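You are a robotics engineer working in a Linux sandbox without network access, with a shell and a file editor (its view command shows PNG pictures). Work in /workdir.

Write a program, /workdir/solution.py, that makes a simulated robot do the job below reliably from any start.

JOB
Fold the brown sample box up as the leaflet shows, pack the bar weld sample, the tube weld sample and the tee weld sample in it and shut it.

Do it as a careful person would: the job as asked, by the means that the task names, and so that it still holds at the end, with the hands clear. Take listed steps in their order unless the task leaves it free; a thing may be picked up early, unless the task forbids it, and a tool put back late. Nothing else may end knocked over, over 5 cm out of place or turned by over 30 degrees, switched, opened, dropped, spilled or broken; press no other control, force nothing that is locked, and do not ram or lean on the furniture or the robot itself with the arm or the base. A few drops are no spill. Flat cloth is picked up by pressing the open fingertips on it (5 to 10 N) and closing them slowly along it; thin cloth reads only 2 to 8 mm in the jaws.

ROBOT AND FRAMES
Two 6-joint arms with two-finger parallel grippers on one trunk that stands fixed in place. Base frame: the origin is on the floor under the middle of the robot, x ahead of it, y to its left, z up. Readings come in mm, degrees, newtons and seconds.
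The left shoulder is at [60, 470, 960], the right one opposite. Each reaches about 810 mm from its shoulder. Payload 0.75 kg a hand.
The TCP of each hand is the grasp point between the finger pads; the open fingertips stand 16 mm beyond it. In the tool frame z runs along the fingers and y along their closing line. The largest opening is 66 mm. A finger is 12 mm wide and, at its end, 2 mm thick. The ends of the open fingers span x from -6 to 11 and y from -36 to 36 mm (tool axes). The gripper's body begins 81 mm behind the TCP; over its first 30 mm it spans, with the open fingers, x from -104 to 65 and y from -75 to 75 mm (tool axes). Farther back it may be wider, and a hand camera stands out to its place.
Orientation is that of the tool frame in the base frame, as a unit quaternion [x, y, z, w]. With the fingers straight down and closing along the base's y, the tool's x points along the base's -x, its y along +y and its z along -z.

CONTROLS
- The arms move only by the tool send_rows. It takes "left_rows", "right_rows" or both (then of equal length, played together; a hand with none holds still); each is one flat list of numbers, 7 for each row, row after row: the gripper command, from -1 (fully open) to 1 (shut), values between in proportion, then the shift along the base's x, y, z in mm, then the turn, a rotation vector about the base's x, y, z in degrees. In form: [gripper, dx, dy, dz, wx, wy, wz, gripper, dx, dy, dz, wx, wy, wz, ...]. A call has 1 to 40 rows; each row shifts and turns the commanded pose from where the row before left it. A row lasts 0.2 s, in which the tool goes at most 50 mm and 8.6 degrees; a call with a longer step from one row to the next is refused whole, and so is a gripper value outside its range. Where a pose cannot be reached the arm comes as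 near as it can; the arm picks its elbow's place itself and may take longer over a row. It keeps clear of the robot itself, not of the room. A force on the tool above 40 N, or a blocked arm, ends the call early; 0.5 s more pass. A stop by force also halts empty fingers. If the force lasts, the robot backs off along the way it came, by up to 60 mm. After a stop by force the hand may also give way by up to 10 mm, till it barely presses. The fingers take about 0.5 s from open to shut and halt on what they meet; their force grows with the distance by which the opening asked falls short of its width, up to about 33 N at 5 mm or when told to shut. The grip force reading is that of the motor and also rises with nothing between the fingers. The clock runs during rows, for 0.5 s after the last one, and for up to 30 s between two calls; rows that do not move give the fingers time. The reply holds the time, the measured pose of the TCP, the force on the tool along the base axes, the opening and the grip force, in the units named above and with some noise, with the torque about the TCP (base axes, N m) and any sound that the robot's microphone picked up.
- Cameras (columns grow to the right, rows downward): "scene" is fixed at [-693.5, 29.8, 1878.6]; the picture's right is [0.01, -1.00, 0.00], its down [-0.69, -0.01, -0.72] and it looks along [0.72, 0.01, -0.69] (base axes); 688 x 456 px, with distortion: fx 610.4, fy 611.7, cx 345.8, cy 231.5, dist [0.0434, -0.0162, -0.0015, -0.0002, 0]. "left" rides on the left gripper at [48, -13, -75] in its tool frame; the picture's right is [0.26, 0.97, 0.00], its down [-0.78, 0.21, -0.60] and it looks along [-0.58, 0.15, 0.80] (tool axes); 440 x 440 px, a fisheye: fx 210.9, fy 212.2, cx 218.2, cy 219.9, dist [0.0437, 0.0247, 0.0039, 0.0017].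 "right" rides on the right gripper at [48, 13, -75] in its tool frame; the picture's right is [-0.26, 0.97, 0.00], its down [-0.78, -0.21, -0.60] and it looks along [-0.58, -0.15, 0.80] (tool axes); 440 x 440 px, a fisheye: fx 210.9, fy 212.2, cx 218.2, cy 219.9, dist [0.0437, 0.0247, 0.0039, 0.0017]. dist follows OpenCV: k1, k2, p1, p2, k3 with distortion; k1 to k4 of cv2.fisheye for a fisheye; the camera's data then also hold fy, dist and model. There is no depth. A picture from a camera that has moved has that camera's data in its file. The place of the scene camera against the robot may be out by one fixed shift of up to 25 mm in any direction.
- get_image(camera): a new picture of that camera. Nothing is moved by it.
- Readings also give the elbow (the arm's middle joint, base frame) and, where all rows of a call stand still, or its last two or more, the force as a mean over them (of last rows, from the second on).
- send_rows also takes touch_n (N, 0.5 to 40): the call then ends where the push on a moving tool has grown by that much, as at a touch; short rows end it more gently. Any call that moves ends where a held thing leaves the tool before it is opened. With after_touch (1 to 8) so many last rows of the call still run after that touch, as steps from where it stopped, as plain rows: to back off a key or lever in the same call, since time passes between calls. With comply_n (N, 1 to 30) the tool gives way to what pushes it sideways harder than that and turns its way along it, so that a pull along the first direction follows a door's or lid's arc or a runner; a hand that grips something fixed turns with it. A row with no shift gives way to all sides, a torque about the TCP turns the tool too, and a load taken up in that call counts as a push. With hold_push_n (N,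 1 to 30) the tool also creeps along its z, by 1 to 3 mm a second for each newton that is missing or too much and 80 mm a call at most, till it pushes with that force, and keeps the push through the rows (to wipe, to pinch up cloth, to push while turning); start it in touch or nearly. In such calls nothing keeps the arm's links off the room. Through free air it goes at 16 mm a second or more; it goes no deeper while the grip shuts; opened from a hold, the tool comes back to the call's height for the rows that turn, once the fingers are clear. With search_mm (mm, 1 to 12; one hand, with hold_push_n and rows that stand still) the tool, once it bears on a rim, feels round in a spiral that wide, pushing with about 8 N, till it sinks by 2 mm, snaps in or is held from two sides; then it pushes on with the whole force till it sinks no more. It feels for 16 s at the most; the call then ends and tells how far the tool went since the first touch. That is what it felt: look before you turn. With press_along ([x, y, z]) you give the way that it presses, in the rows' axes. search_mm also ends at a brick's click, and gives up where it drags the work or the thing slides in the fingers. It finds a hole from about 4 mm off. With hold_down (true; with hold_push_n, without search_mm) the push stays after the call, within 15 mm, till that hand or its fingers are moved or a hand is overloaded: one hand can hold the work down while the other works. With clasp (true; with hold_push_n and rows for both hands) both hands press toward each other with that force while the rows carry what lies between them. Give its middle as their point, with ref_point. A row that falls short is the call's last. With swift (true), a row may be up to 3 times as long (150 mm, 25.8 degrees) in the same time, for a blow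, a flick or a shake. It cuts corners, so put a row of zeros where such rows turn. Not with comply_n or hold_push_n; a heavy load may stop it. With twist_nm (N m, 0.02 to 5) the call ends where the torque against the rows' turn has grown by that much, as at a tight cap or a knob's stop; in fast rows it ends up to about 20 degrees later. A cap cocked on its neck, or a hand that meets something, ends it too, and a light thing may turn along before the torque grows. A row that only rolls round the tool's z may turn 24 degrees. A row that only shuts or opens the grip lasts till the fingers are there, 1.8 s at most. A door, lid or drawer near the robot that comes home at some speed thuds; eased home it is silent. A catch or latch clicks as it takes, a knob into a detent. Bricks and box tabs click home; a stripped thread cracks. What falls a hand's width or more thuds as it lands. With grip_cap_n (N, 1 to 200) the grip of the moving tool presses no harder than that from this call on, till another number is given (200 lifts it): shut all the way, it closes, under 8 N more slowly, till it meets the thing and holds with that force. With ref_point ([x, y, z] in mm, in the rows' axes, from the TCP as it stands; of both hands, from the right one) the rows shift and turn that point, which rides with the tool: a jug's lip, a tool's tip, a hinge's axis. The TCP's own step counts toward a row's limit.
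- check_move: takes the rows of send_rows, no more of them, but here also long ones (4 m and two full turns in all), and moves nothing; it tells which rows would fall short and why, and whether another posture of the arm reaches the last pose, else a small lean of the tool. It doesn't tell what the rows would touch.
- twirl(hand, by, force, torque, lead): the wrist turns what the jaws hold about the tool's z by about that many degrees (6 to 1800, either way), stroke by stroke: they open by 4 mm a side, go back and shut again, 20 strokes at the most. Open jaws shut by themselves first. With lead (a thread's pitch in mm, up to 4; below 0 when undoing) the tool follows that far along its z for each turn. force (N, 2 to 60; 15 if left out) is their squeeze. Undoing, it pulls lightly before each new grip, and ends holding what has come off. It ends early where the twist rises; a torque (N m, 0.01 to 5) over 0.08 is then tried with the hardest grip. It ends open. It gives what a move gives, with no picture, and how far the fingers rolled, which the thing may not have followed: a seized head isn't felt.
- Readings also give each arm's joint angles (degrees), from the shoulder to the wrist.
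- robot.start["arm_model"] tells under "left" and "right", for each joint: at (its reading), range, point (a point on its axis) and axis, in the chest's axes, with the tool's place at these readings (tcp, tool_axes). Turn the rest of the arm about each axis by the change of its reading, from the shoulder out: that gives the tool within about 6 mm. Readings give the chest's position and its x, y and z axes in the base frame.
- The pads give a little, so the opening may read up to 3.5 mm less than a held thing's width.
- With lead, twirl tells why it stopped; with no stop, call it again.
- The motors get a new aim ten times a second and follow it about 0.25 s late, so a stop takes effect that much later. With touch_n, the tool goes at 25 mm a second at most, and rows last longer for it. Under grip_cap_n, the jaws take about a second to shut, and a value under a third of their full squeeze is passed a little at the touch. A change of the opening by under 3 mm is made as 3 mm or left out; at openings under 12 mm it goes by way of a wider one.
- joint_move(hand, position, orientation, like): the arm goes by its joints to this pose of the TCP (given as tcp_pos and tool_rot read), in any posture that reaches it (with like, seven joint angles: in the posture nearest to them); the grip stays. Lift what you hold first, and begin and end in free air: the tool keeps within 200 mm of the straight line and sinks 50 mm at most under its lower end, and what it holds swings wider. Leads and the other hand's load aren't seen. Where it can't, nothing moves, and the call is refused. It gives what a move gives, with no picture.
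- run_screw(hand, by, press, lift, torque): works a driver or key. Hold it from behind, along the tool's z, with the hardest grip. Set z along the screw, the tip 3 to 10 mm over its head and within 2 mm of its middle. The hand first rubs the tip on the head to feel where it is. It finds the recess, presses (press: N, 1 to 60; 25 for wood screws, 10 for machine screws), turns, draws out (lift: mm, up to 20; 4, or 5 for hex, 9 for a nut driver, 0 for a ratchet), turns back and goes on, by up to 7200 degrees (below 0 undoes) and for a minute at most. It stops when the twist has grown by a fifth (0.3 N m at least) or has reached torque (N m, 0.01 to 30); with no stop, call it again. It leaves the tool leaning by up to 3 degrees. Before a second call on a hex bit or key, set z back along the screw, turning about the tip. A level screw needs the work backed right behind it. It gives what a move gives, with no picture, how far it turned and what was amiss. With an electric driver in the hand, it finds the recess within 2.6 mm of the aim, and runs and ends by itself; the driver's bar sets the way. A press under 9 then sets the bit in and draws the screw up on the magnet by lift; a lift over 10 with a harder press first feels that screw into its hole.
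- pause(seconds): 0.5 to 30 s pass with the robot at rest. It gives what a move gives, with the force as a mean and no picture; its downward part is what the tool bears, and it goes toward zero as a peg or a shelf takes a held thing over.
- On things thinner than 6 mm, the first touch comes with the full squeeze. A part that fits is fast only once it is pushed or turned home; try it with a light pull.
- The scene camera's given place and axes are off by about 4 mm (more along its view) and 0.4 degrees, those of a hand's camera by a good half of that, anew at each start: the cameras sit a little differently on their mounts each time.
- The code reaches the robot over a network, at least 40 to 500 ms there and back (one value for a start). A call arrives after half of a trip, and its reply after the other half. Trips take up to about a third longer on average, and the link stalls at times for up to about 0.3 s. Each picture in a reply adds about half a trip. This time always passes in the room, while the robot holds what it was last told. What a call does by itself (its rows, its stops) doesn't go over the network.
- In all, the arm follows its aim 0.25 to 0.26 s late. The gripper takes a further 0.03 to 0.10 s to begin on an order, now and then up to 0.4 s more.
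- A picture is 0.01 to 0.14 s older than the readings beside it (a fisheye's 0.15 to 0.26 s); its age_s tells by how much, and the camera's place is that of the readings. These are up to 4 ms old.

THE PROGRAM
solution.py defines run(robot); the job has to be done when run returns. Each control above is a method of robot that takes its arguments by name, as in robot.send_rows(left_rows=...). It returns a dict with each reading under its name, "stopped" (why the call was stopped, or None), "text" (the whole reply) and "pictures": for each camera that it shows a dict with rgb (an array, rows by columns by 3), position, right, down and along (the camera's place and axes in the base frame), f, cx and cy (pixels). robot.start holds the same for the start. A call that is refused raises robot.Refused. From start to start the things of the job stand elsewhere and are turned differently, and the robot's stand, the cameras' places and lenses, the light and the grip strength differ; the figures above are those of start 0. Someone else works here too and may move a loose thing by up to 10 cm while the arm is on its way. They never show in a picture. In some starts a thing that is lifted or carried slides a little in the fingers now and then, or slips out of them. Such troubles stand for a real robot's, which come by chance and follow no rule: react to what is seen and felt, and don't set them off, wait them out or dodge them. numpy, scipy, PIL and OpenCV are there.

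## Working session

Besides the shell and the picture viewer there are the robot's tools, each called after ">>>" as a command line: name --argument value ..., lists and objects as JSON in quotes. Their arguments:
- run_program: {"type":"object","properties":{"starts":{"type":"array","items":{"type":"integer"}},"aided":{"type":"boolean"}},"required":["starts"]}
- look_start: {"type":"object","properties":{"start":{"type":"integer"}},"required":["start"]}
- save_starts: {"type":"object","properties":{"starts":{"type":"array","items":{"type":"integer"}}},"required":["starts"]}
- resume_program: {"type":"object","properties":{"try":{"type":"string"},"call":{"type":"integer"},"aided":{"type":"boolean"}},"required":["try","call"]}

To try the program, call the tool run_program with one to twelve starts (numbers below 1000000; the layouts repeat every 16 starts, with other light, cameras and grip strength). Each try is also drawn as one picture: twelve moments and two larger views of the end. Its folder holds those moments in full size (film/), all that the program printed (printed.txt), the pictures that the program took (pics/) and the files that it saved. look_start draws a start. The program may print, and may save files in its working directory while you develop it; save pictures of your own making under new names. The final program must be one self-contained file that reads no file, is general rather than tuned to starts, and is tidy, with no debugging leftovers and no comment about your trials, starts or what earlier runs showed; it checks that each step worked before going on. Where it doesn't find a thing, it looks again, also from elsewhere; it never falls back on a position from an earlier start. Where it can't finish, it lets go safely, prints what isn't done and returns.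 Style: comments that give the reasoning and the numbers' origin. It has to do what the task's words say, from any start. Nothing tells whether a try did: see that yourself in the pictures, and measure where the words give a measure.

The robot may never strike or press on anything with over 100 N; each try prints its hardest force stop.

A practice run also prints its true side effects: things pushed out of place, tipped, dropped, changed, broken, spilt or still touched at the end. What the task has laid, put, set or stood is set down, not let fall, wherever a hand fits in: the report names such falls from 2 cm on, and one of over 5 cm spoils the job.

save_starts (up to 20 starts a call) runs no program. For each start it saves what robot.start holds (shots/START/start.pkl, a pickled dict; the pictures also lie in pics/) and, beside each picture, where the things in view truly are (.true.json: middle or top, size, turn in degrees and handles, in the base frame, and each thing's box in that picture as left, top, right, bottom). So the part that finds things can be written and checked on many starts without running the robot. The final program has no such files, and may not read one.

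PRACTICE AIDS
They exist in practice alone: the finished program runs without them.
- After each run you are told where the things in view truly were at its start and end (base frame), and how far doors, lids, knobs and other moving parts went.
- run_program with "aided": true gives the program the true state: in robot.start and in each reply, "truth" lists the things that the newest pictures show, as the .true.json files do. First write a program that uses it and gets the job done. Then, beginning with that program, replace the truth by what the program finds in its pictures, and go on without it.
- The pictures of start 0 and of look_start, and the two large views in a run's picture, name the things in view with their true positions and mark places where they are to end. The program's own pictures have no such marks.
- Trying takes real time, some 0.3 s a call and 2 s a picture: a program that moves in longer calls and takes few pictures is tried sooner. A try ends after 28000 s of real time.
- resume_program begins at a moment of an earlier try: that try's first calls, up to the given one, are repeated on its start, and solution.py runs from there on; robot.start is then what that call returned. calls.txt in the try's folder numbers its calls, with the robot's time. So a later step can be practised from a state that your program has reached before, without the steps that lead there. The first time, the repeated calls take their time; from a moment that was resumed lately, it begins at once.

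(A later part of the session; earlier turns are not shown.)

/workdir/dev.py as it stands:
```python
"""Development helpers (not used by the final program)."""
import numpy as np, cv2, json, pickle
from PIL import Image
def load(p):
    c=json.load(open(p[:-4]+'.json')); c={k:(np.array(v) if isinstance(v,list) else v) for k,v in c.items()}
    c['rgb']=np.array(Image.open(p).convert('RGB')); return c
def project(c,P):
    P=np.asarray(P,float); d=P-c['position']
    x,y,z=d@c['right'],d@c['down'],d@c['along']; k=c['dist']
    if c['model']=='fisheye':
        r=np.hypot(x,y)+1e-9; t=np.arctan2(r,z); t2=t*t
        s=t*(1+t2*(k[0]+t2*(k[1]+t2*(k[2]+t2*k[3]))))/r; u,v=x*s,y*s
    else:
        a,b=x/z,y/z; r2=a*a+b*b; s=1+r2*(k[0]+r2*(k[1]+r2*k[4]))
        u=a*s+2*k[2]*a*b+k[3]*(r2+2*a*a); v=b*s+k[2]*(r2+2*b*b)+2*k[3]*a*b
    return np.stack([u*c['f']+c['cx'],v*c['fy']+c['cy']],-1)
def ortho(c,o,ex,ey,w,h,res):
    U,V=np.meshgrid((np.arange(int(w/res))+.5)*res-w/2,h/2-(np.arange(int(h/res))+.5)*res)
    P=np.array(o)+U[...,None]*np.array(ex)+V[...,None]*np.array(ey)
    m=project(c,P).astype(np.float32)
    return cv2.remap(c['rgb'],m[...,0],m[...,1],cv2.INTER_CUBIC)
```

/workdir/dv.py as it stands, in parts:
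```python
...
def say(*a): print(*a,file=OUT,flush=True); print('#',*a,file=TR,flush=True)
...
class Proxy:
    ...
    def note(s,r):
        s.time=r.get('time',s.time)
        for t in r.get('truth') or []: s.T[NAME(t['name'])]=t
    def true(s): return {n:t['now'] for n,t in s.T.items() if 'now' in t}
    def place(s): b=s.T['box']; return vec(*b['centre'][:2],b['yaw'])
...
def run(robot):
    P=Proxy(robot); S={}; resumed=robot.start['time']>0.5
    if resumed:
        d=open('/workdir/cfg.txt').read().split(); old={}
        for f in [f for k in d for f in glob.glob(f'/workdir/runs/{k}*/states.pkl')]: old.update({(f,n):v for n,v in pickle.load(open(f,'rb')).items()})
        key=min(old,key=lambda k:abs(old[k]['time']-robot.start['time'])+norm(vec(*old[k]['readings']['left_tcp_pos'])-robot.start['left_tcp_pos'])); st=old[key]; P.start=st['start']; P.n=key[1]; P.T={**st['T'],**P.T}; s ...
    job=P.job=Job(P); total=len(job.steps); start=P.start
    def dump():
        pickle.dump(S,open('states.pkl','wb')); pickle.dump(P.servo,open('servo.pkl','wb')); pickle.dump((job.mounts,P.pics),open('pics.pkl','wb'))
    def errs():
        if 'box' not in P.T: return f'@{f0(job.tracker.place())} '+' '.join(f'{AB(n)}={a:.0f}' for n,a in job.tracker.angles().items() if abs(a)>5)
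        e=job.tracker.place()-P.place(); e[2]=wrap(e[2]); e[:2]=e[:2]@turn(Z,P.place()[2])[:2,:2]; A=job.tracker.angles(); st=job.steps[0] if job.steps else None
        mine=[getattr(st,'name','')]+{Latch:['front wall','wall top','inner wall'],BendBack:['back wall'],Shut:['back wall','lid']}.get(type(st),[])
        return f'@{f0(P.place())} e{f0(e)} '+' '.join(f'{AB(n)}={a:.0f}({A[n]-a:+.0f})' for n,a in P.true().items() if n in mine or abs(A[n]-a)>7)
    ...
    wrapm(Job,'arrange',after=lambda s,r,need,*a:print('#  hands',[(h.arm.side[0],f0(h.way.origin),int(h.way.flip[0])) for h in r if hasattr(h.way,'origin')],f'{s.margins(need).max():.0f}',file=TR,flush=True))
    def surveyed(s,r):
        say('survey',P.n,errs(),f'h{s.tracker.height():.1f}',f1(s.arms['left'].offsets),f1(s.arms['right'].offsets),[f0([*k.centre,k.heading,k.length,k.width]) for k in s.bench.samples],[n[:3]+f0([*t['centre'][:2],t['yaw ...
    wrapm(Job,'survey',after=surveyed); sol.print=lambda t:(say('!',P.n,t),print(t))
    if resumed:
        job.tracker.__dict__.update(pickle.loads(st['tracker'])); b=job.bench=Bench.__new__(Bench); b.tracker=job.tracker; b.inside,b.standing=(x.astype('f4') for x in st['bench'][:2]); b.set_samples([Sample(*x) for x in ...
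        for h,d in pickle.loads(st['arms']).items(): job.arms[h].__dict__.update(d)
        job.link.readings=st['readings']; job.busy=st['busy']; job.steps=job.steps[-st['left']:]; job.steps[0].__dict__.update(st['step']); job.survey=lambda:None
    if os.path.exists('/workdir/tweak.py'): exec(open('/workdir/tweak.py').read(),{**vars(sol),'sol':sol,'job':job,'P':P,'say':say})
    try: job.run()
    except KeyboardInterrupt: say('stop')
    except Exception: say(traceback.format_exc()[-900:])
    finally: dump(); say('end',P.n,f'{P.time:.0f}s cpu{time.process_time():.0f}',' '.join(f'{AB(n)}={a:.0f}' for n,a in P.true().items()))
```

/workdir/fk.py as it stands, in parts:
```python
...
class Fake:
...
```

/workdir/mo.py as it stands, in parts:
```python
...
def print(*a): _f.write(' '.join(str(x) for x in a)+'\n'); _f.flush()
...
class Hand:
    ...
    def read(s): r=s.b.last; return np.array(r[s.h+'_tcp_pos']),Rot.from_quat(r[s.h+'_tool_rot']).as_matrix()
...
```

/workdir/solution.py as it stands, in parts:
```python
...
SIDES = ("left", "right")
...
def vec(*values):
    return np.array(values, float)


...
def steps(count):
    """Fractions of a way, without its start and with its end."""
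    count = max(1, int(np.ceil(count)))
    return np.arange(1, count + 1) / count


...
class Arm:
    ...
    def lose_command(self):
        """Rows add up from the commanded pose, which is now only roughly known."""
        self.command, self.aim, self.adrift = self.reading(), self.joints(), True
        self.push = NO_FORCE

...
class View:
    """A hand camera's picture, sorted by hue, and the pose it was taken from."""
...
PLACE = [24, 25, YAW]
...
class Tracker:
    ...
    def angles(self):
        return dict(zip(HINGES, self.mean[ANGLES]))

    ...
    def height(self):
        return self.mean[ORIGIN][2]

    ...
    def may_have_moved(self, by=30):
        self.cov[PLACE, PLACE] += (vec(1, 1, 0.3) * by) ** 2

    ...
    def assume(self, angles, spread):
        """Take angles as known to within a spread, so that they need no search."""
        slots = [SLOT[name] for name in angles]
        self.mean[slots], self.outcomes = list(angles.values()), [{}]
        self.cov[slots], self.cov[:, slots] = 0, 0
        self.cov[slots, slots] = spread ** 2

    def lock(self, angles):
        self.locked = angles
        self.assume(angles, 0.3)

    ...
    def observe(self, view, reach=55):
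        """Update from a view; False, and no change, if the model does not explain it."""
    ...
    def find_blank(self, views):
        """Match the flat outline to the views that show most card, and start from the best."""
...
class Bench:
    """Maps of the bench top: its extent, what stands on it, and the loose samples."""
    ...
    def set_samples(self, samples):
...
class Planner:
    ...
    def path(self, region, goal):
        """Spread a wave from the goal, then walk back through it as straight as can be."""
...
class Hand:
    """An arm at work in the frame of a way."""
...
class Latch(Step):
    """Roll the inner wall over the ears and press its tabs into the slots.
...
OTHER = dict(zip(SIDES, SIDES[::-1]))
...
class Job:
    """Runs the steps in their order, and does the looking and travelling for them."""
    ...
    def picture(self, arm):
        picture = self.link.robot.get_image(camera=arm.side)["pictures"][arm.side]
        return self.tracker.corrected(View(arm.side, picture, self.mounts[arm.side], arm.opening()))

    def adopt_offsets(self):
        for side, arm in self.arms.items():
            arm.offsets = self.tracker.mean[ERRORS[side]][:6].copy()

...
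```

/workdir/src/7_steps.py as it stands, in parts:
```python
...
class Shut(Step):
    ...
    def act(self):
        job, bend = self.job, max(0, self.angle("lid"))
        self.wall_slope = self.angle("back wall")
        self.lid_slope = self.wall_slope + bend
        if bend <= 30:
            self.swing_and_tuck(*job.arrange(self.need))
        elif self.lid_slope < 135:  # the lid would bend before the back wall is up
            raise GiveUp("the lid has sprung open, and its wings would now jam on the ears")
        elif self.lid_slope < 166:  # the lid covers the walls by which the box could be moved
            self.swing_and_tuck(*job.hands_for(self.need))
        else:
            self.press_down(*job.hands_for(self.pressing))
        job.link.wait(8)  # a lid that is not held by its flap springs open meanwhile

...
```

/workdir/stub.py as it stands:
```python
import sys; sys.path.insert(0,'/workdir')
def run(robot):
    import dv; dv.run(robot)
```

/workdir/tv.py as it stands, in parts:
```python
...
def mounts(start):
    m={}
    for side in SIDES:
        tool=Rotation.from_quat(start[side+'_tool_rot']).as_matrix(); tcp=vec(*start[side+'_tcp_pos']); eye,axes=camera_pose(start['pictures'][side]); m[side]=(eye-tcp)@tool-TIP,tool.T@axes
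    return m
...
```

View /workdir/v/a.png

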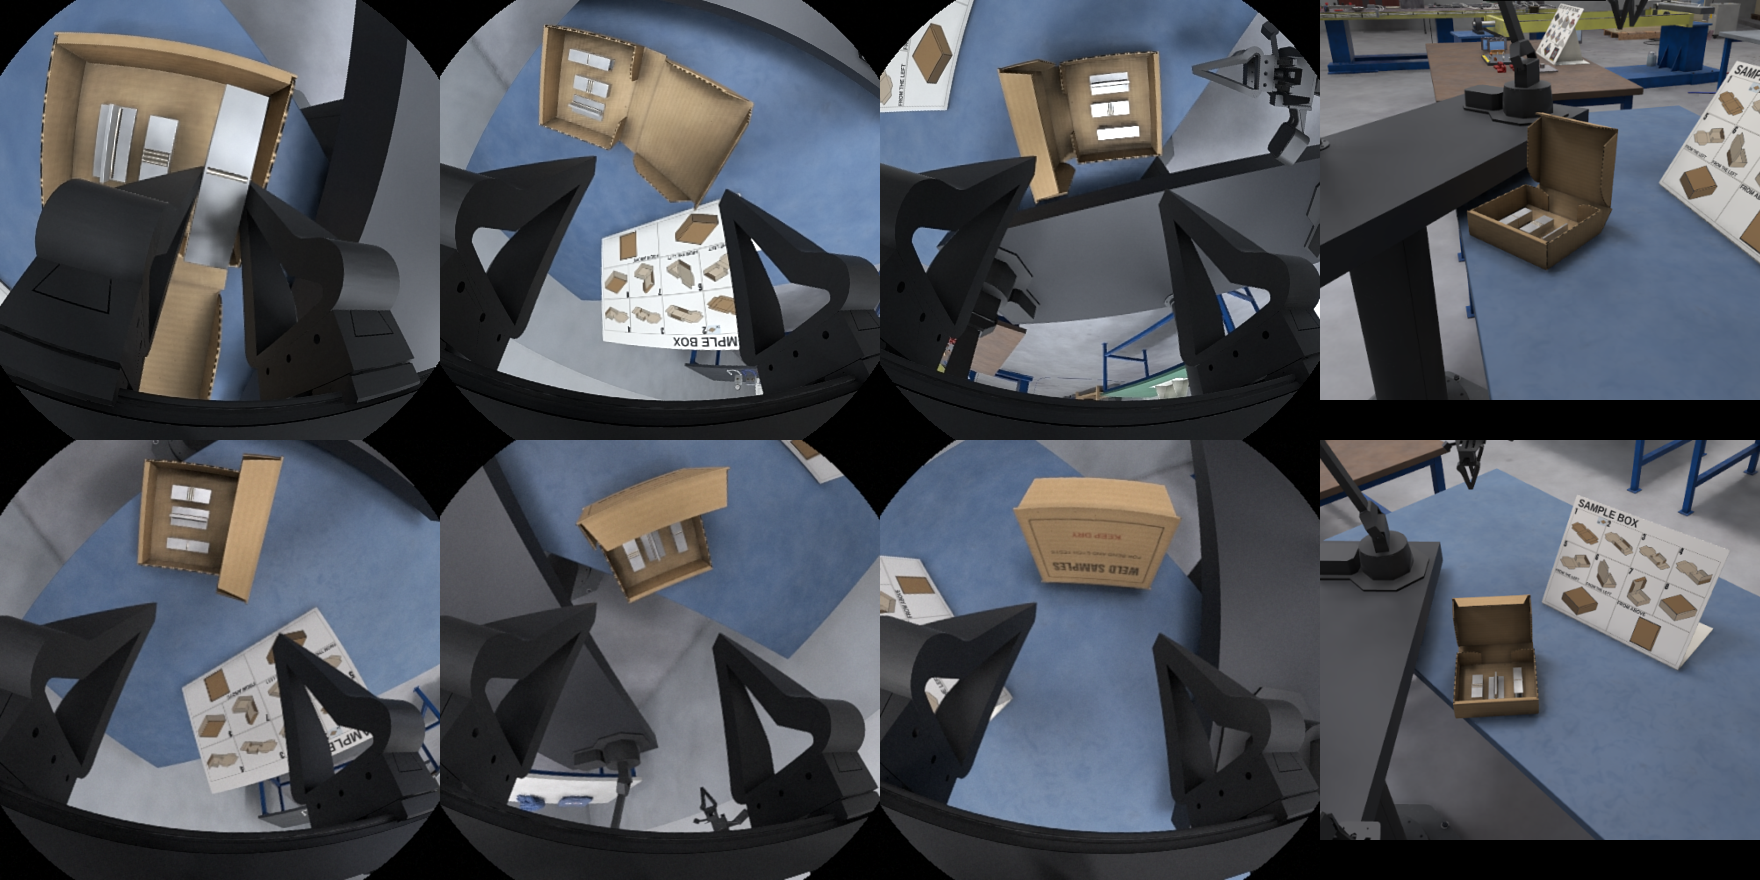

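```bash
cd /workdir; for s in 102 106 104 110; do python - $s <<'EOF'
import sys
L=[l.split() for l in open(f'/workdir/runs/075_start{sys.argv[1]}/calls.txt')]
g=[i for i,l in enumerate(L) if l[3]=='get_image']
a=[g[k] for k in range(len(g)-1) if g[k+1]-g[k]>14][-1]
b=g[g.index(a)+1]
print(sys.argv[1],'look at call',L[a][0],L[a][1],' '.join(f"{L[i][0]}{L[i][3][0]}{float(L[i][1])-float(L[i-1][1]):.1f}" for i in range(a+1,b)))
EOF
done; cat runs/075_start102/pics/576_left.json | head -c 700; cat tv.py | head -20; grep -h "swing_and_tuck" runs/070_start{64,67,69,71,72}/trace.txt | sed -E 's/ (bar|tub|tee)=[-0-9,]*//g; s/swing_and_tuck/sw/' | cut -c1-110 | head -50
```

```text
102 look at call 522 1026.8 523s7.0 524s1.2 525s1.0 526s1.1 527s1.4 528s1.6 529s1.4 530s6.2 531s4.2 532s1.3 533s0.8 534s2.8 535s3.2 536s3.7 537s2.8 538s3.2 539s3.8 540s2.8 541s1.2 542s1.2 543s1.2 544s1.3 545j0.8 546s6.5
106 look at call 616 1315.0 617s7.0 618s1.4 619s1.2 620s1.7 621s1.8 622s1.6 623s1.2 624s6.2 625s4.0 626s2.9 627s1.2 628s1.6 629s1.0 630s1.0 631s3.4 632s4.3 633s3.0 634s3.4 635s4.0 636s3.0 637s2.6 638s2.5 639s3.2 640s2.0 641j1.0 642s6.8 643p8.7 644j1.0 645s2.6
104 look at call 537 1254.3 538s9.1 539s1.5 540s1.3 541s1.8 542s2.3 543s1.7 544s6.3 545s3.8 546s3.1 547s2.6 548s2.7 549s3.3 550s2.2 551s7.5 552p9.0 553s2.6
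110 look at call 520 977.1 521s6.5 522s1.2 523s1.0 524s1.3 525s4.2 526s1.4 527s0.9 528s1.0 529s5.9 530s3.4 531s2.8 532s2.2 533s2.3 534s3.0 535s1.7 536s6.4 537p8.6 538s2.2
{"position": [232.3, 267.5, 1117.4], "right": [-0.2712, 0.9224, -0.275], "down": [0.6533, 0.3862, 0.6511], "along": [0.7069, -0.0031, -0.7073], "f": 210.9, "cx": 218.2, "cy": 219.9, "fy": 212.2, "dist": [0.0437, 0.0247, 0.0039, 0.0017], "model": "fisheye", "age_s": 0.2}import glob,pickle,time,sys,json
from sol import *
from dev import load
np.set_printoptions(suppress=True,precision=1,linewidth=200)
def mounts(start):
    m={}
    for side in SIDES:
        tool=Rotation.from_quat(start[side+'_tool_rot']).as_matrix(); tcp=vec(*start[side+'_tcp_pos']); eye,axes=camera_pose(start['pictures'][side]); m[side]=(eye-tcp)@tool-TIP,tool.T@axes
    return m
def draw(view,shape,sc=1):
    im=view.rgb.copy(); o=shape.outline(view.eye)
    if sc!=1: im=cv2.resize(im,None,fx=sc,fy=sc,interpolation=cv2.INTER_CUBIC)
    for p,b in zip((view.project(o.points)+.5)*sc-.5,o.on_bench): cv2.circle(im,(int(round(p[0])),int(round(p[1]))),1 if sc>1 else 0,(0,255,0) if b else (255,0,255),-1)
    return im
def mkview(f,m):
    c=load(f); side=f.split('_')[-1][:-4]; v=View(side,c,m[side]); v.rgb=c['rgb']; return v
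def benchmap(b,T=None):
    im=np.zeros((*b.inside.shape,3),np.uint8); im[b.inside>0]=(60,80,140); im[b.standing<0]=(255,255,255); im[b.loose<0]=(255,255,0)
    i,j=b.cells(b.tracker.shape().points(EDGE_POINTS,EDGE_OWNERS)); im[i,j]=(255,150,0); im[(190-60)//5]=(0,255,255)
    return np.ascontiguousarray(im[::-1,::-1])
604 sw:2024 r e-0,-2,-0 F-2,-6,20 g0.0 
608 sw:2027 l e1,-3,1 F2,-2,5 g65.5 lid=62 @=365,62,-21
609 sw:2031 l e-0,-1,0 F-7,4,3 g38.5 lid=71 flap=117
610 sw:2032 l e0,0,-1 F-12,10,3 g38.5 lid=83 flap=122
611 sw:2036 l e1,0,0 F12,-10,-2 g60.6 lid=85 flap=93
612 sw:2038 l e-2,6,-6 F7,-5,5 g64.5 lid=92 flap=88
613 sw:2040 r e-1,1,-0 F2,7,-9 g0.0 
614 sw:2041 l e2,2,-4 F1,-1,-6 g64.5 lid=94 flap=86
565 sw:2024 r e2,-3,-2 F-2,-5,17 g0.0 
568 sw:2027 l e2,-1,1 F0,-0,5 g65.9 lid=61 @=362,81,-14
569 sw:2031 l e1,-2,1 F-7,5,3 g39.0 lid=71 flap=116
570 sw:2032 l e1,-0,-1 F-8,10,3 g39.0 lid=84 flap=121
571 sw:2036 l e2,-1,1 F10,-11,-2 g60.8 lid=86 flap=91
572 sw:2038 l e-1,7,-5 F5,-5,8 g64.7 rs=90 lid=92 flap=88
573 sw:2040 r e1,-1,1 F5,7,-7 g0.0 @=363,81,-14
574 sw:2041 l e3,2,-3 F1,1,-5 g64.7 
572 sw:2024 r e-2,-2,-0 F-6,-9,20 g0.0 
576 sw:2027 l e-1,-2,2 F2,-2,4 g65.5 lid=62 @=360,81,-11
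577 sw:2031 l e-3,-2,2 F-9,7,2 g38.5 lid=72 flap=116
578 sw:2032 l e-2,-1,-1 F-10,11,3 g38.5 lid=84 flap=120
579 sw:2036 l e-1,1,0 F11,-12,-3 g60.5 lid=87 flap=91
580 sw:2038 l e-2,8,-4 F6,-4,9 g64.8 lid=92 flap=88
581 sw:2040 r e2,0,-3 F4,6,-7 g0.0
582 sw:2041 l e1,4,-2 F-0,1,-6 g64.4 flap=86
551 sw:2024 r e2,-2,-1 F-3,-5,18 g0.0 @=366,97,-15
555 sw:2027 l e0,-0,1 F2,-0,5 g65.9 lid=62
556 sw:2031 l e-1,1,0 F-7,6,2 g38.5 lid=71 flap=119
557 sw:2032 l e-1,2,-2 F-9,8,2 g38.5 lid=84 flap=124
558 sw:2036 l e1,1,-1 F10,-11,-3 g61.0 lid=88 flap=90
559 sw:2038 l e-2,9,-4 F5,-3,10 g64.4 lid=92 flap=88
560 sw:2040 r e2,1,1 F4,7,-8 g0.0 
561 sw:2041 l e4,3,-3 F1,0,-6 g64.0 flap=86
635 sw:2024 r e0,-0,1 F-1,-9,21 g0.0 
638 sw:2027 l e1,1,10 F3,-3,15 g66.3 lid=57 flap=62
639 sw:2031 l e1,-0,3 F-11,3,2 g38.9 lid=71 flap=116
640 sw:2032 l e1,2,2 F-12,5,3 g37.6 lid=82 flap=125 @=409,72,-27
641 sw:2036 l e1,3,3 F12,-7,-2 g60.7 lid=85 flap=93
642 sw:2038 l e-3,8,-5 F8,-3,5 g64.7 ls=90 rs=90 lid=92 flap=88
643 sw:2040 r e2,4,1 F1,6,-8 g0.0 lbe=92
644 sw:2041 l e2,5,1 F1,1,-5 g64.4 
```

```bash
cd /workdir; cat > e2.py <<'EOF'
s=open('dv.py').read()
s=s.replace("""    if resumed:
        d=open(""","""    REB={1026:'075_start102',1315:'075_start106'}; reb=next((v for k,v in REB.items() if abs(k-robot.start['time'])<2),None)
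    if reb:
        resumed=False; P.start=dict(robot.start); P.start['pictures']={}
        for h in SIDES: r=robot.get_image(camera=h); P.note(r); P.start['pictures'][h]=r['pictures'][h]
    if resumed:
        d=open(""")
s=s.replace("""    if os.path.exists('/workdir/tweak.py')""","""    if reb: rebuild(job,P,reb); job.steps=job.steps[-1:]; job.survey=lambda:None; say('rebuilt',errs(),f1(job.arms['left'].offsets),f1(job.arms['right'].offsets),job.tracker.height())
    if os.path.exists('/workdir/tweak.py')""")
s=s.replace("KEEP=(","""def rebuild(job,P,name):
    '''State just before Shut, from the pictures of a run without the harness.'''
    from dev import load
    cache=f'/workdir/maps/{name}.pkl'; t=job.tracker
    if not os.path.exists(cache):
        fs=[f for f in sorted(glob.glob(f'/workdir/runs/{name}/pics/*.png')) if '/000_' not in f]; num=[int(os.path.basename(f)[:3]) for f in fs]
        last=[i for i in range(len(fs)-1) if num[i+1]-num[i]>14][-1]
        V=lambda f:View(f.split('_')[-1][:-4],load(f),job.mounts[f.split('_')[-1][:-4]])
        views=[V(f) for f in fs[:16]]; t.find_blank(views[:8]); ok=[t.observe(v,30) for v in views[8:]]; b=Bench(t,views)
        t.assume(P.true(),2); t.lock(Latch.LATCHED|{f'{s} {p}':89.5 for s in SIDES for p in ('side','front ear')})
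        t.mean[PLACE]=P.place(); t.may_have_moved(); ok.append(t.observe(V(fs[last]))); say('fits',ok)
        pickle.dump((t.__dict__,b.inside,b.standing),open('rebuilt.pkl','wb')); cache='rebuilt.pkl'
    d,inside,standing=pickle.load(open(cache,'rb')); t.__dict__.update(d)
    b=job.bench=Bench.__new__(Bench); b.tracker=t; b.inside,b.standing=inside,standing; b.set_samples([]); job.adopt_offsets()
    for a in job.arms.values(): a.lose_command()
    job.packing.packed=[0,-48,48]
KEEP=(""")
open('dv.py','w').write(s)
EOF
python e2.py; cat > tweak.py <<'EOF'
_play=Hand.play
def play(self,*poses,**o):
    import sys
    if sys._getframe(1).f_code.co_name=='swing_and_tuck' and len(poses)>10:
        for k in range(0,len(poses),4): _play(self,*poses[k:k+4],**o)
    else: _play(self,*poses,**o)
    if sys._getframe(1).f_code.co_name=='swing_and_tuck' and self.arm.gap>5: job.picture(job.arms[OTHER[self.arm.side]])
Hand.play=play
sol.STOP=lambda s:s.tries>1
EOF
cat > t0.py <<'EOF'
# offline check of the rebuild
import dv,pickle,types,numpy as np; from sol import *
from fk import Fake
rb=Fake(6); j=Job(rb); P=types.SimpleNamespace(true=lambda:{'back wall':33,'lid':0,'flap':66,'left wing':88,'right wing':89,'left back ear':85,'right back ear':85},place=lambda:vec(332,73,-8))
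dv.rebuild(j,P,'075_start102'); print(j.tracker.place(),j.tracker.height(),{k:round(v) for k,v in j.tracker.angles().items()},j.arms['left'].offsets.round(1),j.arms['right'].offsets.round(1))
EOF
python t0.py; cat out.txt; rm -f rebuilt.pkl trace.txt; cp stub.py solution.py
```

```text
[329.7  75.2  -4.9] 740.1652648423764 {'right side': 90, 'left side': 89, 'right front ear': 89, 'left front ear': 89, 'right back ear': 85, 'left back ear': 85, 'front wall': 89, 'wall top': 86, 'inner wall': 94, 'back wall': 31, 'lid': -1, 'right wing': 89, 'left wing': 88, 'flap': 66} [ 0.4  0.2 -0.2  1.2  2.   2.3] [-0.6 -0.3  0.5  2.8 -0.7 -1.2]
fits [np.True_, np.True_, np.True_, np.True_, np.True_, np.True_, np.True_, np.True_, np.True_]
```

```bash
cd /workdir; cat solution.py; cat tweak.py; cat dv.py; cat cfg.txt; ls runs | tail -5
```

```text
import sys; sys.path.insert(0,'/workdir')
def run(robot):
    import dv; dv.run(robot)
_play=Hand.play
def play(self,*poses,**o):
    import sys
    if sys._getframe(1).f_code.co_name=='swing_and_tuck' and len(poses)>10:
        for k in range(0,len(poses),4): _play(self,*poses[k:k+4],**o)
    else: _play(self,*poses,**o)
    if sys._getframe(1).f_code.co_name=='swing_and_tuck' and self.arm.gap>5: job.picture(job.arms[OTHER[self.arm.side]])
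Hand.play=play
sol.STOP=lambda s:s.tries>1
"""Development harness: logs against the truth, saves states for resume. Not part of the final program."""
import os; os.environ['OMP_NUM_THREADS']=os.environ['OPENBLAS_NUM_THREADS']='1'
import pickle,glob,traceback,time,sys,numpy as np,cv2
cv2.setNumThreads(1)
import sol; from sol import *
OUT=open('out.txt','w'); TR=open('trace.txt','w')
def say(*a): print(*a,file=OUT,flush=True); print('#',*a,file=TR,flush=True)
NAME=lambda n:n.replace('brown sample box ','').replace('brown sample ','').replace('lid wing','wing').replace('lid flap','flap')
AB=lambda n:''.join(w[0] for w in n.split()) if ' ' in n else n
f0=lambda v:','.join(f'{x:.0f}' for x in v); f1=lambda v:','.join(f'{x:.1f}' for x in v)
class Proxy:
    def __init__(s,r): s.r=r; s.start=r.start; s.Refused=r.Refused; s.n=0; s.T={}; s.shown={}; s.job=None; s.time=0; s.note(r.start); s.pics=[]; s.servo=[]
    def note(s,r):
        s.time=r.get('time',s.time)
        for t in r.get('truth') or []: s.T[NAME(t['name'])]=t
    def true(s): return {n:t['now'] for n,t in s.T.items() if 'now' in t}
    def place(s): b=s.T['box']; return vec(*b['centre'][:2],b['yaw'])
    def diff(s):
        if 'box' not in s.T: return ''
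        v={AB(n):round(a) for n,a in s.true().items()}; b=s.T['box']; v['@']=f0(s.place())+(f"t{b['tilt']}" if b['tilt'] else '')
        v.update({n[:3]:f0([*t['centre'],t['yaw']]) for n,t in s.T.items() if 'weld' in n or n=='leaflet'})
        ch={k:a for k,a in v.items() if (a!=s.shown.get(k) if isinstance(a,str) else abs(a-s.shown.get(k,0))>1)}; s.shown.update(ch)
        return ' '.join(f'{k}={a}' for k,a in ch.items())
    def __getattr__(s,f):
        def call(**kw):
            r=getattr(s.r,f)(**kw); s.n+=1; s.note(r); fr=sys._getframe(1); names=[]
            while fr and len(names)<2:
                if fr.f_code.co_name not in ('move','send','play','wait','picture','w','call'): names.append(fr.f_code.co_name+(f':{fr.f_lineno}' if not names else ''))
                fr=fr.f_back
            L=f'{s.n} '+names[0]
            if f=='send_rows':
                h='left' if 'left_rows' in kw else 'right'; a=s.job.arms[h]; s.job.link.readings=r; B=turn(Z,s.job.tracker.place()[2])
                L+=f" {h[0]} e{f0((forward(h,a.joints())[0]-a.aimed().tip)@B)} F{f0(vec(*r[h+'_wrist_force'])@B)} g{r[h+'_finger_gap']}"
                s.servo.append((h,a.aim.copy(),inverse(h,a.told[0]+a.told[1]@TIP,a.told[1])+a.offsets,a.joints(),a.push.copy(),a.lead.copy(),a.bias.copy(),names[0],vec(*r[h+'_wrist_force'])))
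            if f=='get_image': s.pics.append((s.n,kw['camera'],r['pictures'][kw['camera']],dict(s.T),pickle.dumps(s.job.tracker.__dict__))); L+=f' pic{len(s.pics)-1}'
            ex=[l[:170] for l in r['text'].split('\n') if l.startswith('heard') or 'out of reach' in l]+([r['stopped'][:80]] if r['stopped'] else [])
            print(L,*ex,s.diff(),file=TR,flush=True)
            if ex and not(r['stopped'] and 'left the tool' in r['stopped']): print(' ',s.n,*ex,file=OUT,flush=True)
            return r
        return call
def wrapm(cls,name,before=None,after=None):
    f=getattr(cls,name)
    def w(self,*a,**k):
        if before: before(self,*a)
        r=f(self,*a,**k)
        if after: after(self,r,*a)
        return r
    setattr(cls,name,w)
def rebuild(job,P,name):
    '''State just before Shut, from the pictures of a run without the harness.'''
    from dev import load
    cache=f'/workdir/maps/{name}.pkl'; t=job.tracker
    if not os.path.exists(cache):
        fs=[f for f in sorted(glob.glob(f'/workdir/runs/{name}/pics/*.png')) if '/000_' not in f]; num=[int(os.path.basename(f)[:3]) for f in fs]
        last=[i for i in range(len(fs)-1) if num[i+1]-num[i]>14][-1]
        V=lambda f:View(f.split('_')[-1][:-4],load(f),job.mounts[f.split('_')[-1][:-4]])
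        views=[V(f) for f in fs[:16]]; t.find_blank(views[:8]); ok=[t.observe(v,30) for v in views[8:]]; b=Bench(t,views)
        t.assume(P.true(),2); t.lock(Latch.LATCHED|{f'{s} {p}':89.5 for s in SIDES for p in ('side','front ear')})
        t.mean[PLACE]=P.place(); t.may_have_moved(); ok.append(t.observe(V(fs[last]))); say('fits',ok)
        pickle.dump((t.__dict__,b.inside,b.standing),open('rebuilt.pkl','wb')); cache='rebuilt.pkl'
    d,inside,standing=pickle.load(open(cache,'rb')); t.__dict__.update(d)
    b=job.bench=Bench.__new__(Bench); b.tracker=t; b.inside,b.standing=inside,standing; b.set_samples([]); job.adopt_offsets()
    for a in job.arms.values(): a.lose_command()
    job.packing.packed=[0,-48,48]
KEEP=('tries','bends','graspable','packed','start')
def run(robot):
    P=Proxy(robot); S={}; resumed=robot.start['time']>0.5
    REB={1026:'075_start102',1315:'075_start106'}; reb=next((v for k,v in REB.items() if abs(k-robot.start['time'])<2),None)
    if reb:
        resumed=False; P.start=dict(robot.start); P.start['pictures']={}
        for h in SIDES: r=robot.get_image(camera=h); P.note(r); P.start['pictures'][h]=r['pictures'][h]
    if resumed:
        d=open('/workdir/cfg.txt').read().split(); old={}
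        for f in [f for k in d for f in glob.glob(f'/workdir/runs/{k}*/states.pkl')]: old.update({(f,n):v for n,v in pickle.load(open(f,'rb')).items()})
        key=min(old,key=lambda k:abs(old[k]['time']-robot.start['time'])+norm(vec(*old[k]['readings']['left_tcp_pos'])-robot.start['left_tcp_pos'])); st=old[key]; P.start=st['start']; P.n=key[1]; P.T={**st['T'],**P.T}; say('resume',key,st['time'],robot.start['time'])
    job=P.job=Job(P); total=len(job.steps); start=P.start
    def dump():
        pickle.dump(S,open('states.pkl','wb')); pickle.dump(P.servo,open('servo.pkl','wb')); pickle.dump((job.mounts,P.pics),open('pics.pkl','wb'))
    def errs():
        if 'box' not in P.T: return f'@{f0(job.tracker.place())} '+' '.join(f'{AB(n)}={a:.0f}' for n,a in job.tracker.angles().items() if abs(a)>5)
        e=job.tracker.place()-P.place(); e[2]=wrap(e[2]); e[:2]=e[:2]@turn(Z,P.place()[2])[:2,:2]; A=job.tracker.angles(); st=job.steps[0] if job.steps else None
        mine=[getattr(st,'name','')]+{Latch:['front wall','wall top','inner wall'],BendBack:['back wall'],Shut:['back wall','lid']}.get(type(st),[])
        return f'@{f0(P.place())} e{f0(e)} '+' '.join(f'{AB(n)}={a:.0f}({A[n]-a:+.0f})' for n,a in P.true().items() if n in mine or abs(A[n]-a)>7)
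    def save(step):
        if hasattr(sol,'STOP') and sol.STOP(step): raise KeyboardInterrupt
        S[P.n]=dict(time=P.time,T=dict(P.T),start={**start,'pictures':{k:{**v,'rgb':0} for k,v in start['pictures'].items()}},readings={k:v for k,v in job.link.readings.items() if k!='pictures'},tracker=pickle.dumps(job.tracker.__dict__),
            bench=(job.bench.inside.astype('f2'),job.bench.standing.astype('f2'),[tuple(x) for x in job.bench.samples]),arms=pickle.dumps({h:{k:v for k,v in a.__dict__.items() if k!='link'} for h,a in job.arms.items()}),busy=job.busy,left=len(job.steps),
            step={k:(v-1 if k=='tries' else pickle.loads(pickle.dumps(v))) for k,v in step.__dict__.items() if k in KEEP}); dump()
        say(f"[{P.n}] {P.time:.0f}s {AB(getattr(step,'name',type(step).__name__))}#{step.tries}")
    for cls in (Fold,RaiseFront,TurnEar,Latch,BendBack,Seat,Pack,Shut): wrapm(cls,'act',before=save)
    wrapm(Arm,'order',after=lambda s,r,*a:setattr(s,'told',r[1:]))
    wrapm(Job,'look',after=lambda s,r,*a:say('  look',P.n,errs()))
    wrapm(Job,'confirm',after=lambda s,r,*a:print('#  confirm',errs(),file=TR,flush=True))
    wrapm(Tracker,'observe',after=lambda s,r,v,*a:r or say('  unexplained',P.n,a))
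    wrapm(Planner,'first_leg',after=lambda s,r,*a:say(f'  move {r[0].side[0]} {f0(job.tracker.place())} > {f0(r[1][-1])}'))
    wrapm(Job,'arrange',after=lambda s,r,need,*a:print('#  hands',[(h.arm.side[0],f0(h.way.origin),int(h.way.flip[0])) for h in r if hasattr(h.way,'origin')],f'{s.margins(need).max():.0f}',file=TR,flush=True))
    def surveyed(s,r):
        say('survey',P.n,errs(),f'h{s.tracker.height():.1f}',f1(s.arms['left'].offsets),f1(s.arms['right'].offsets),[f0([*k.centre,k.heading,k.length,k.width]) for k in s.bench.samples],[n[:3]+f0([*t['centre'][:2],t['yaw']]) for n,t in P.T.items() if 'weld' in n])
    wrapm(Job,'survey',after=surveyed); sol.print=lambda t:(say('!',P.n,t),print(t))
    if resumed:
        job.tracker.__dict__.update(pickle.loads(st['tracker'])); b=job.bench=Bench.__new__(Bench); b.tracker=job.tracker; b.inside,b.standing=(x.astype('f4') for x in st['bench'][:2]); b.set_samples([Sample(*x) for x in st['bench'][2]])
        for h,d in pickle.loads(st['arms']).items(): job.arms[h].__dict__.update(d)
        job.link.readings=st['readings']; job.busy=st['busy']; job.steps=job.steps[-st['left']:]; job.steps[0].__dict__.update(st['step']); job.survey=lambda:None
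    if reb: rebuild(job,P,reb); job.steps=job.steps[-1:]; job.survey=lambda:None; say('rebuilt',errs(),f1(job.arms['left'].offsets),f1(job.arms['right'].offsets),job.tracker.height())
    if os.path.exists('/workdir/tweak.py'): exec(open('/workdir/tweak.py').read(),{**vars(sol),'sol':sol,'job':job,'P':P,'say':say})
    try: job.run()
    except KeyboardInterrupt: say('stop')
    except Exception: say(traceback.format_exc()[-900:])
    finally: dump(); say('end',P.n,f'{P.time:.0f}s cpu{time.process_time():.0f}',' '.join(f'{AB(n)}={a:.0f}' for n,a in P.true().items()))
070_start74
075_start110
075_start111
075_start96
075_start98
075_start99
```

```bash
cd /workdir; grep -n "^class Shut" -A135 src/7_steps.py
```

```text
721:class Shut(Step):
722-    """Push the lid over from behind while the other hand holds the box down by its front wall.
723-
724-    The outer finger does the pushing; near the end the inner one draws the flap
725-    in, so that it passes behind the front wall.  The wings follow their slope.
726-    """
727-
728-    patience = 4
729-    # What may come of a try.  An open lid comes first, so that the hands keep clear of it.
730-    OUTCOMES = [{"back wall": wall, "lid": lid, "flap": flap} for wall, lid, flap in (
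731-        (50, 54, 70), (42, 20, 66), (40, 50, 20), (88, 70, 20), (87, 92, 87))]
732-
733-    def __init__(self, job):
734-        super().__init__(job, "shut the lid", "back wall", "lid", "flap")
735-        self.wall_slope = self.lid_slope = 35  # their angles to the bench before the push
736-        self.seen_shut = False
737-        keys = [backed(self.pose(35, outside=12), 70)] + [self.pose(angle) for angle in (35, 75, 100, 135, 152)]
738-        keys += [self.tucking(169, 38), self.pose(180, lean=-10, radius=120)]
739-        self.need = [option for sign in (1, -1) for option in together(
740-            ways(keys, *crease_frame("back wall", -35 * sign)),
741-            ways([backed(self.holding(72), 45), self.holding(51)], *crease_frame("front wall", -50 * sign)))]
742-        self.pressing = alone(way for heading in range(0, 360, 90) for way in ways(
743-            [across(0, 150, 20), across(0, 52, 20, push=(0, -12))], -40 * Y, heading))
744-
745-    @staticmethod
746-    def holding(z, force=0):
747-        # The fingers lie on the wall's top, which is 10 mm wide, and leave the flap's way behind it free.
748-        return across(4, z, -68, push=(0, -force))
749-
750-    def pose(self, angle, gap=OPEN, lean=None, radius=128, outside=CARD / 2, press=0):
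751-        """The push on the lid when it is at an angle to the bench; the back wall rises first.
752-
753-        At the usual radius the inner finger passes the flap's edge with 10 mm to spare.
754-        """
755-        if lean is None:
756-            # In the end the jaws slant by only 24 degrees to the lid, so that in closing the
757-            # inner tip meets the flap's face.  From 35 on they would squeeze it edge to edge.
758-            lean = np.interp(angle, (35, 75, 100, 152), (-36, -15, 0, -4))
759-        hinge = on_panel(WIDTH["back wall"], min(90, self.wall_slope + max(0, angle - self.lid_slope)))
760-        # A finger that leans over the lid meets its far edge before its tip does.
761-        outside += max(0, (WIDTH["lid"] - radius) * sin(90 + lean - angle))
762-        return across(*on_panel(radius, angle, outside, hinge), lean, gap, -1, (0, -press))
763-
764-    def tucking(self, angle, gap):
765-        # The flap's spring takes some 4 N, under which the lid gives 4 mm till its wings bear on the ears.
766-        return self.pose(angle, gap, angle - 143, 106)._replace(push=-4 * Y)
767-
768-    def done(self):
769-        return self.seen_shut
770-
771-    def needs(self):
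772-        return [self.need]
773-
774-    def act(self):
775-        job, bend = self.job, max(0, self.angle("lid"))
776-        self.wall_slope = self.angle("back wall")
777-        self.lid_slope = self.wall_slope + bend
778-        if bend <= 30:
779-            self.swing_and_tuck(*job.arrange(self.need))
780-        elif self.lid_slope < 135:  # the lid would bend before the back wall is up
781-            raise GiveUp("the lid has sprung open, and its wings would now jam on the ears")
782-        elif self.lid_slope < 166:  # the lid covers the walls by which the box could be moved
783-            self.swing_and_tuck(*job.hands_for(self.need))
784-        else:
785-            self.press_down(*job.hands_for(self.pressing))
786-        job.link.wait(8)  # a lid that is not held by its flap springs open meanwhile
787-
788-    def press_down(self, hand):
789-        above, press = hand.way.keys
790-        hand.come(above, lifted(press, 45 * Z), check=False)
791-        self.job.tracker.expect(*self.OUTCOMES)
792-        hand.play(press, pace=4, rest=8)
793-        hand.play(above)
794-
795-    def swing_and_tuck(self, hand, holder):
796-        first = min(self.lid_slope, 150)
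797-        entry = self.pose(first, outside=12)
798-        holder.come(backed(self.holding(72), 45), self.holding(62), check=False)
799-        holder.play(self.holding(51, 10), least=4, firm=True)
800-        hand.come(backed(entry, 70), entry, check=False)
801-        self.job.tracker.expect(*self.OUTCOMES)
802-        hand.play(*(self.pose(first + (152 - first) * t) for t in steps((152 - first) / 4.5)))
803-        # The flap's edge comes level with the wall's top at 165 degrees.  An opening of 38 mm
804-        # holds it 15 mm behind the wall; should it land on top all the same, the hand stays high.
805-        for gap in (38, 32, 26):
806-            if gap < 38:
807-                hand.play(self.tucking(154, hand.arm.gap), self.pose(152), pace=6)
808-            hand.play(self.tucking(154, gap), pace=3, least=6, rest=1)
809-            hand.play(self.tucking(162, gap), self.tucking(169, gap), pace=4, rest=2)
810-            if hand.arm.error()[2] < 5:
811-                break
812-        if hand.arm.error()[2] > 12:
813-            raise Setback("the flap does not pass behind the front wall")
814-        hand.play(self.pose(171, 50, 14, 110), self.pose(173, 60, 0, 110), pace=4, least=4)
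815-        press = self.pose(180, lean=-10, radius=120, press=12)
816-        hand.play(press, pace=3, rest=3)
817-        # The press on the lid holds the box, should the holder's fingertips have caught in the wall's top.
818-        holder.play(self.holding(51), lifted(self.holding(52), -16 * Y), backed(self.holding(72), 70), least=4)
819-        hand.play(lifted(press, 10 * Z), lifted(press, 80 * Z), least=3)
820-        self.job.park(holder.arm)
821-
822-    def check(self):
823-        """Judge the lid from a slanting view; from straight above, its angle does not show."""
824-        tracker = self.job.tracker
825-        for afresh in (False, True, True, True):
826-            view = self.job.look(afresh)
827-            if unit(view.eye - tracker.mean[ORIGIN])[2] < cos(35):
828-                break
829-        shut = Shape(tracker.angles() | self.OUTCOMES[-1], tracker.mean[ORIGIN], tracker.mean[YAW])
830-        # A lid that is 8 degrees ajar adds a twenty-fifth to the box's picture, a flap left outside more.
831-        self.seen_shut = view.stray_card(shut) < 0.03 and self.angle("back wall") + self.angle("lid") > 168
832-
833-
834-class Pack(Step):
835-    """Set the samples down side by side in the tray, their long sides along its sides."""
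836-
837-    COUNT = 3
838-    SLOTS = (0, -48, 48)  # leave a finger's room beside the widest sample, 36 mm
839-    patience = 14
840-
841-    def __init__(self, job):
842-        super().__init__(job, "pack the three weld samples")
843-        self.packed = []  # where they lie along the tray's x
844-        self.vain_searches = 0
845-
846-    def done(self):
847-        return len(self.packed) >= self.COUNT
848-
849-    def options(self, side, pitch, grasp):
850-        """Ways to set down a sample taken at a pitch; up to 15 degrees of that it can right itself."""
851-        angles, found = self.job.tracker.angles() | Latch.LATCHED, []
852-        cloud = Shape(angles | {"back wall": max(angles["back wall"], 30)}).cloud()
853-        balls = hand_balls(grasp.tip + np.outer((0, LIFT), Z), grasp.tool, grasp.gap)
854-        berth = Berth(balls.reshape(-1, 3), np.tile(HAND_RADII, 2), cloud, side)
855-        free = sorted(self.SLOTS, key=lambda x: -min([abs(x - other) for other in self.packed] + [40]))
856-        for x, heading, less in itertools.product(free[:self.COUNT - len(self.packed)], (90, -90), (0, 15)):
```

>>> resume_program --try "075_start102" --call 522 --aided true

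```text
start 102: the program ran to its end; ended at 1105 s after 36 calls; force stops 0; side effects: none; picture: runs/076_start102/film.png
truly, at the start (base frame, mm): brown sample box middle [352.0, 190.0, 741.0], turned 49.0 degrees; bar weld sample middle [613.0, -78.0, 748.0], turned -22.0 degrees; brown sample box inside top [350.0, 191.0, 743.0], turned 49.0 degrees; tube weld sample middle [525.0, -29.0, 750.0], turned 65.0 degrees; tee weld sample middle [419.0, -110.0, 750.0], turned -42.0 degrees; brown sample box back wall middle [272.0, 260.0, 741.0], turned to -0.0 degrees (shut 90.0, open 0.0); brown sample box right side middle [428.0, 277.0, 741.0], turned to 0.0 degrees (shut 90.0, open 0.0); brown sample box right back ear middle [349.0, 346.0, 741.0], turned to 0.0 degrees (shut 90.0, open 0.0); brown sample box left front ear middle [356.0, 33.0, 741.0], turned to -0.0 degrees (shut 90.0, open 0.0); brown sample box front wall middle [431.0, 121.0, 741.0], turned to -0.0 degrees (shut 90.0, open 0.0); brown sample box left side middle [275.0, 103.0, 741.0], turned to 0.0 degrees (shut 90.0, open 0.0); brown sample box right front ear middle [509.0, 206.0, 741.0], turned to -0.0 degrees (shut 90.0, open 0.0); brown sample box left back ear middle [196.0, 173.0, 741.0], turned to 0.0 degrees (shut 90.0, open 0.0); brown sample box wall top middle [452.0, 102.0, 741.0], turned to -0.0 degrees (shut 90.0, open 0.0); brown sample box lid middle [197.0, 326.0, 741.0], turned to 0.0 degrees (shut 90.0, open 0.0); brown sample box right lid wing middle [264.0, 408.0, 741.0], turned to 0.0 degrees (shut 90.0, open 0.0)
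truly, at the end (base frame, mm): brown sample box middle [332.0, 71.0, 741.0], turned -5.0 degrees; brown sample box inside top [332.0, 73.0, 743.0], turned -5.0 degrees
truly, parts that move: brown sample box back wall turns from 90 (shut) to 0 (open) degrees: -0 at the start, -2.7 to 87.4 on the way, 87.4 at the end; brown sample box right side turns from 90 (shut) to 0 (open) degrees: 0 at the start, 0 to 145.6 on the way, 89.6 at the end; brown sample box right back ear turns from 90 (shut) to 0 (open) degrees: 0 at the start, -21.2 to 147.3 on the way, 89.4 at the end; brown sample box left front ear turns from 90 (shut) to 0 (open) degrees: -0 at the start, -20.7 to 147.9 on the way, 89.6 at the end; brown sample box front wall turns from 90 (shut) to 0 (open) degrees: -0 at the start, -1.4 to 90.7 on the way, 89.4 at the end; brown sample box left side turns from 90 (shut) to 0 (open) degrees: 0 at the start, 0 to 145.5 on the way, 89.6 at the end; brown sample box right front ear turns from 90 (shut) to 0 (open) degrees: -0 at the start, -20.9 to 146.9 on the way, 89.6 at the end; brown sample box left back ear turns from 90 (shut) to 0 (open) degrees: 0 at the start, -21.1 to 147.3 on the way, 89.4 at the end
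The box is folded, packed and shut.
```

>>> resume_program --try "075_start106" --call 616 --aided true

```text
start 106: the program ran to its end; ended at 1398 s after 38 calls; force stops 0; side effects: none; picture: runs/077_start106/film.png
truly, at the start (base frame, mm): brown sample box middle [433.0, 253.0, 741.0], turned 26.0 degrees; bar weld sample middle [548.0, 21.0, 748.0], turned -129.0 degrees; brown sample box inside top [432.0, 254.0, 743.0], turned 26.0 degrees; tube weld sample middle [452.0, -31.0, 750.0], turned -51.0 degrees; tee weld sample middle [618.0, 71.0, 750.0], turned 143.0 degrees; brown sample box back wall middle [386.0, 348.0, 741.0], turned to -0.0 degrees (shut 90.0, open 0.0); brown sample box left back ear middle [283.0, 296.0, 741.0], turned to 0.0 degrees (shut 90.0, open 0.0); brown sample box left side middle [330.0, 201.0, 741.0], turned to -0.0 degrees (shut 90.0, open 0.0); brown sample box lid middle [342.0, 438.0, 741.0], turned to 0.0 degrees (shut 90.0, open 0.0); brown sample box left lid wing middle [246.0, 394.0, 741.0], turned to 0.0 degrees (shut 90.0, open 0.0); brown sample box right back ear middle [490.0, 398.0, 742.0], turned to 0.0 degrees (shut 90.0, open 0.0); brown sample box right side middle [537.0, 304.0, 741.0], turned to -0.0 degrees (shut 90.0, open 0.0); brown sample box right lid wing middle [435.0, 487.0, 741.0], turned to 0.0 degrees (shut 90.0, open 0.0); brown sample box front wall middle [480.0, 158.0, 741.0], turned to -0.0 degrees (shut 90.0, open 0.0); brown sample box left front ear middle [377.0, 105.0, 741.0], turned to -0.0 degrees (shut 90.0, open 0.0); brown sample box lid flap middle [299.0, 524.0, 741.0], turned to 0.0 degrees (shut 90.0, open 0.0)
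truly, at the end (base frame, mm): brown sample box back wall middle [363.0, 209.0, 766.0], turned to 87.3 degrees (shut 90.0, open 0.0)
truly, parts that move: brown sample box back wall turns from 90 (shut) to 0 (open) degrees: -0 at the start, -1.6 to 87.3 on the way, 87.3 at the end; brown sample box left back ear turns from 90 (shut) to 0 (open) degrees: 0 at the start, -20.7 to 147.7 on the way, 89.4 at the end; brown sample box left side turns from 90 (shut) to 0 (open) degrees: -0 at the start, -0 to 145.5 on the way, 89.6 at the end; brown sample box lid turns from 90 (shut) to 0 (open) degrees: 0 at the start, -1 to 92.2 on the way, 92.1 at the end; brown sample box left lid wing turns from 90 (shut) to 0 (open) degrees: 0 at the start, 0 to 160.8 on the way, 91.9 at the end; brown sample box right back ear turns from 90 (shut) to 0 (open) degrees: 0 at the start, -16.4 to 148.5 on the way, 89.4 at the end; brown sample box right side turns from 90 (shut) to 0 (open) degrees: -0 at the start, -0 to 143.5 on the way, 89.6 at the end; brown sample box right lid wing turns from 90 (shut) to 0 (open) degrees: 0 at the start, 0 to 157.1 on the way, 89.6 at the end
The box is folded, packed and shut.
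```

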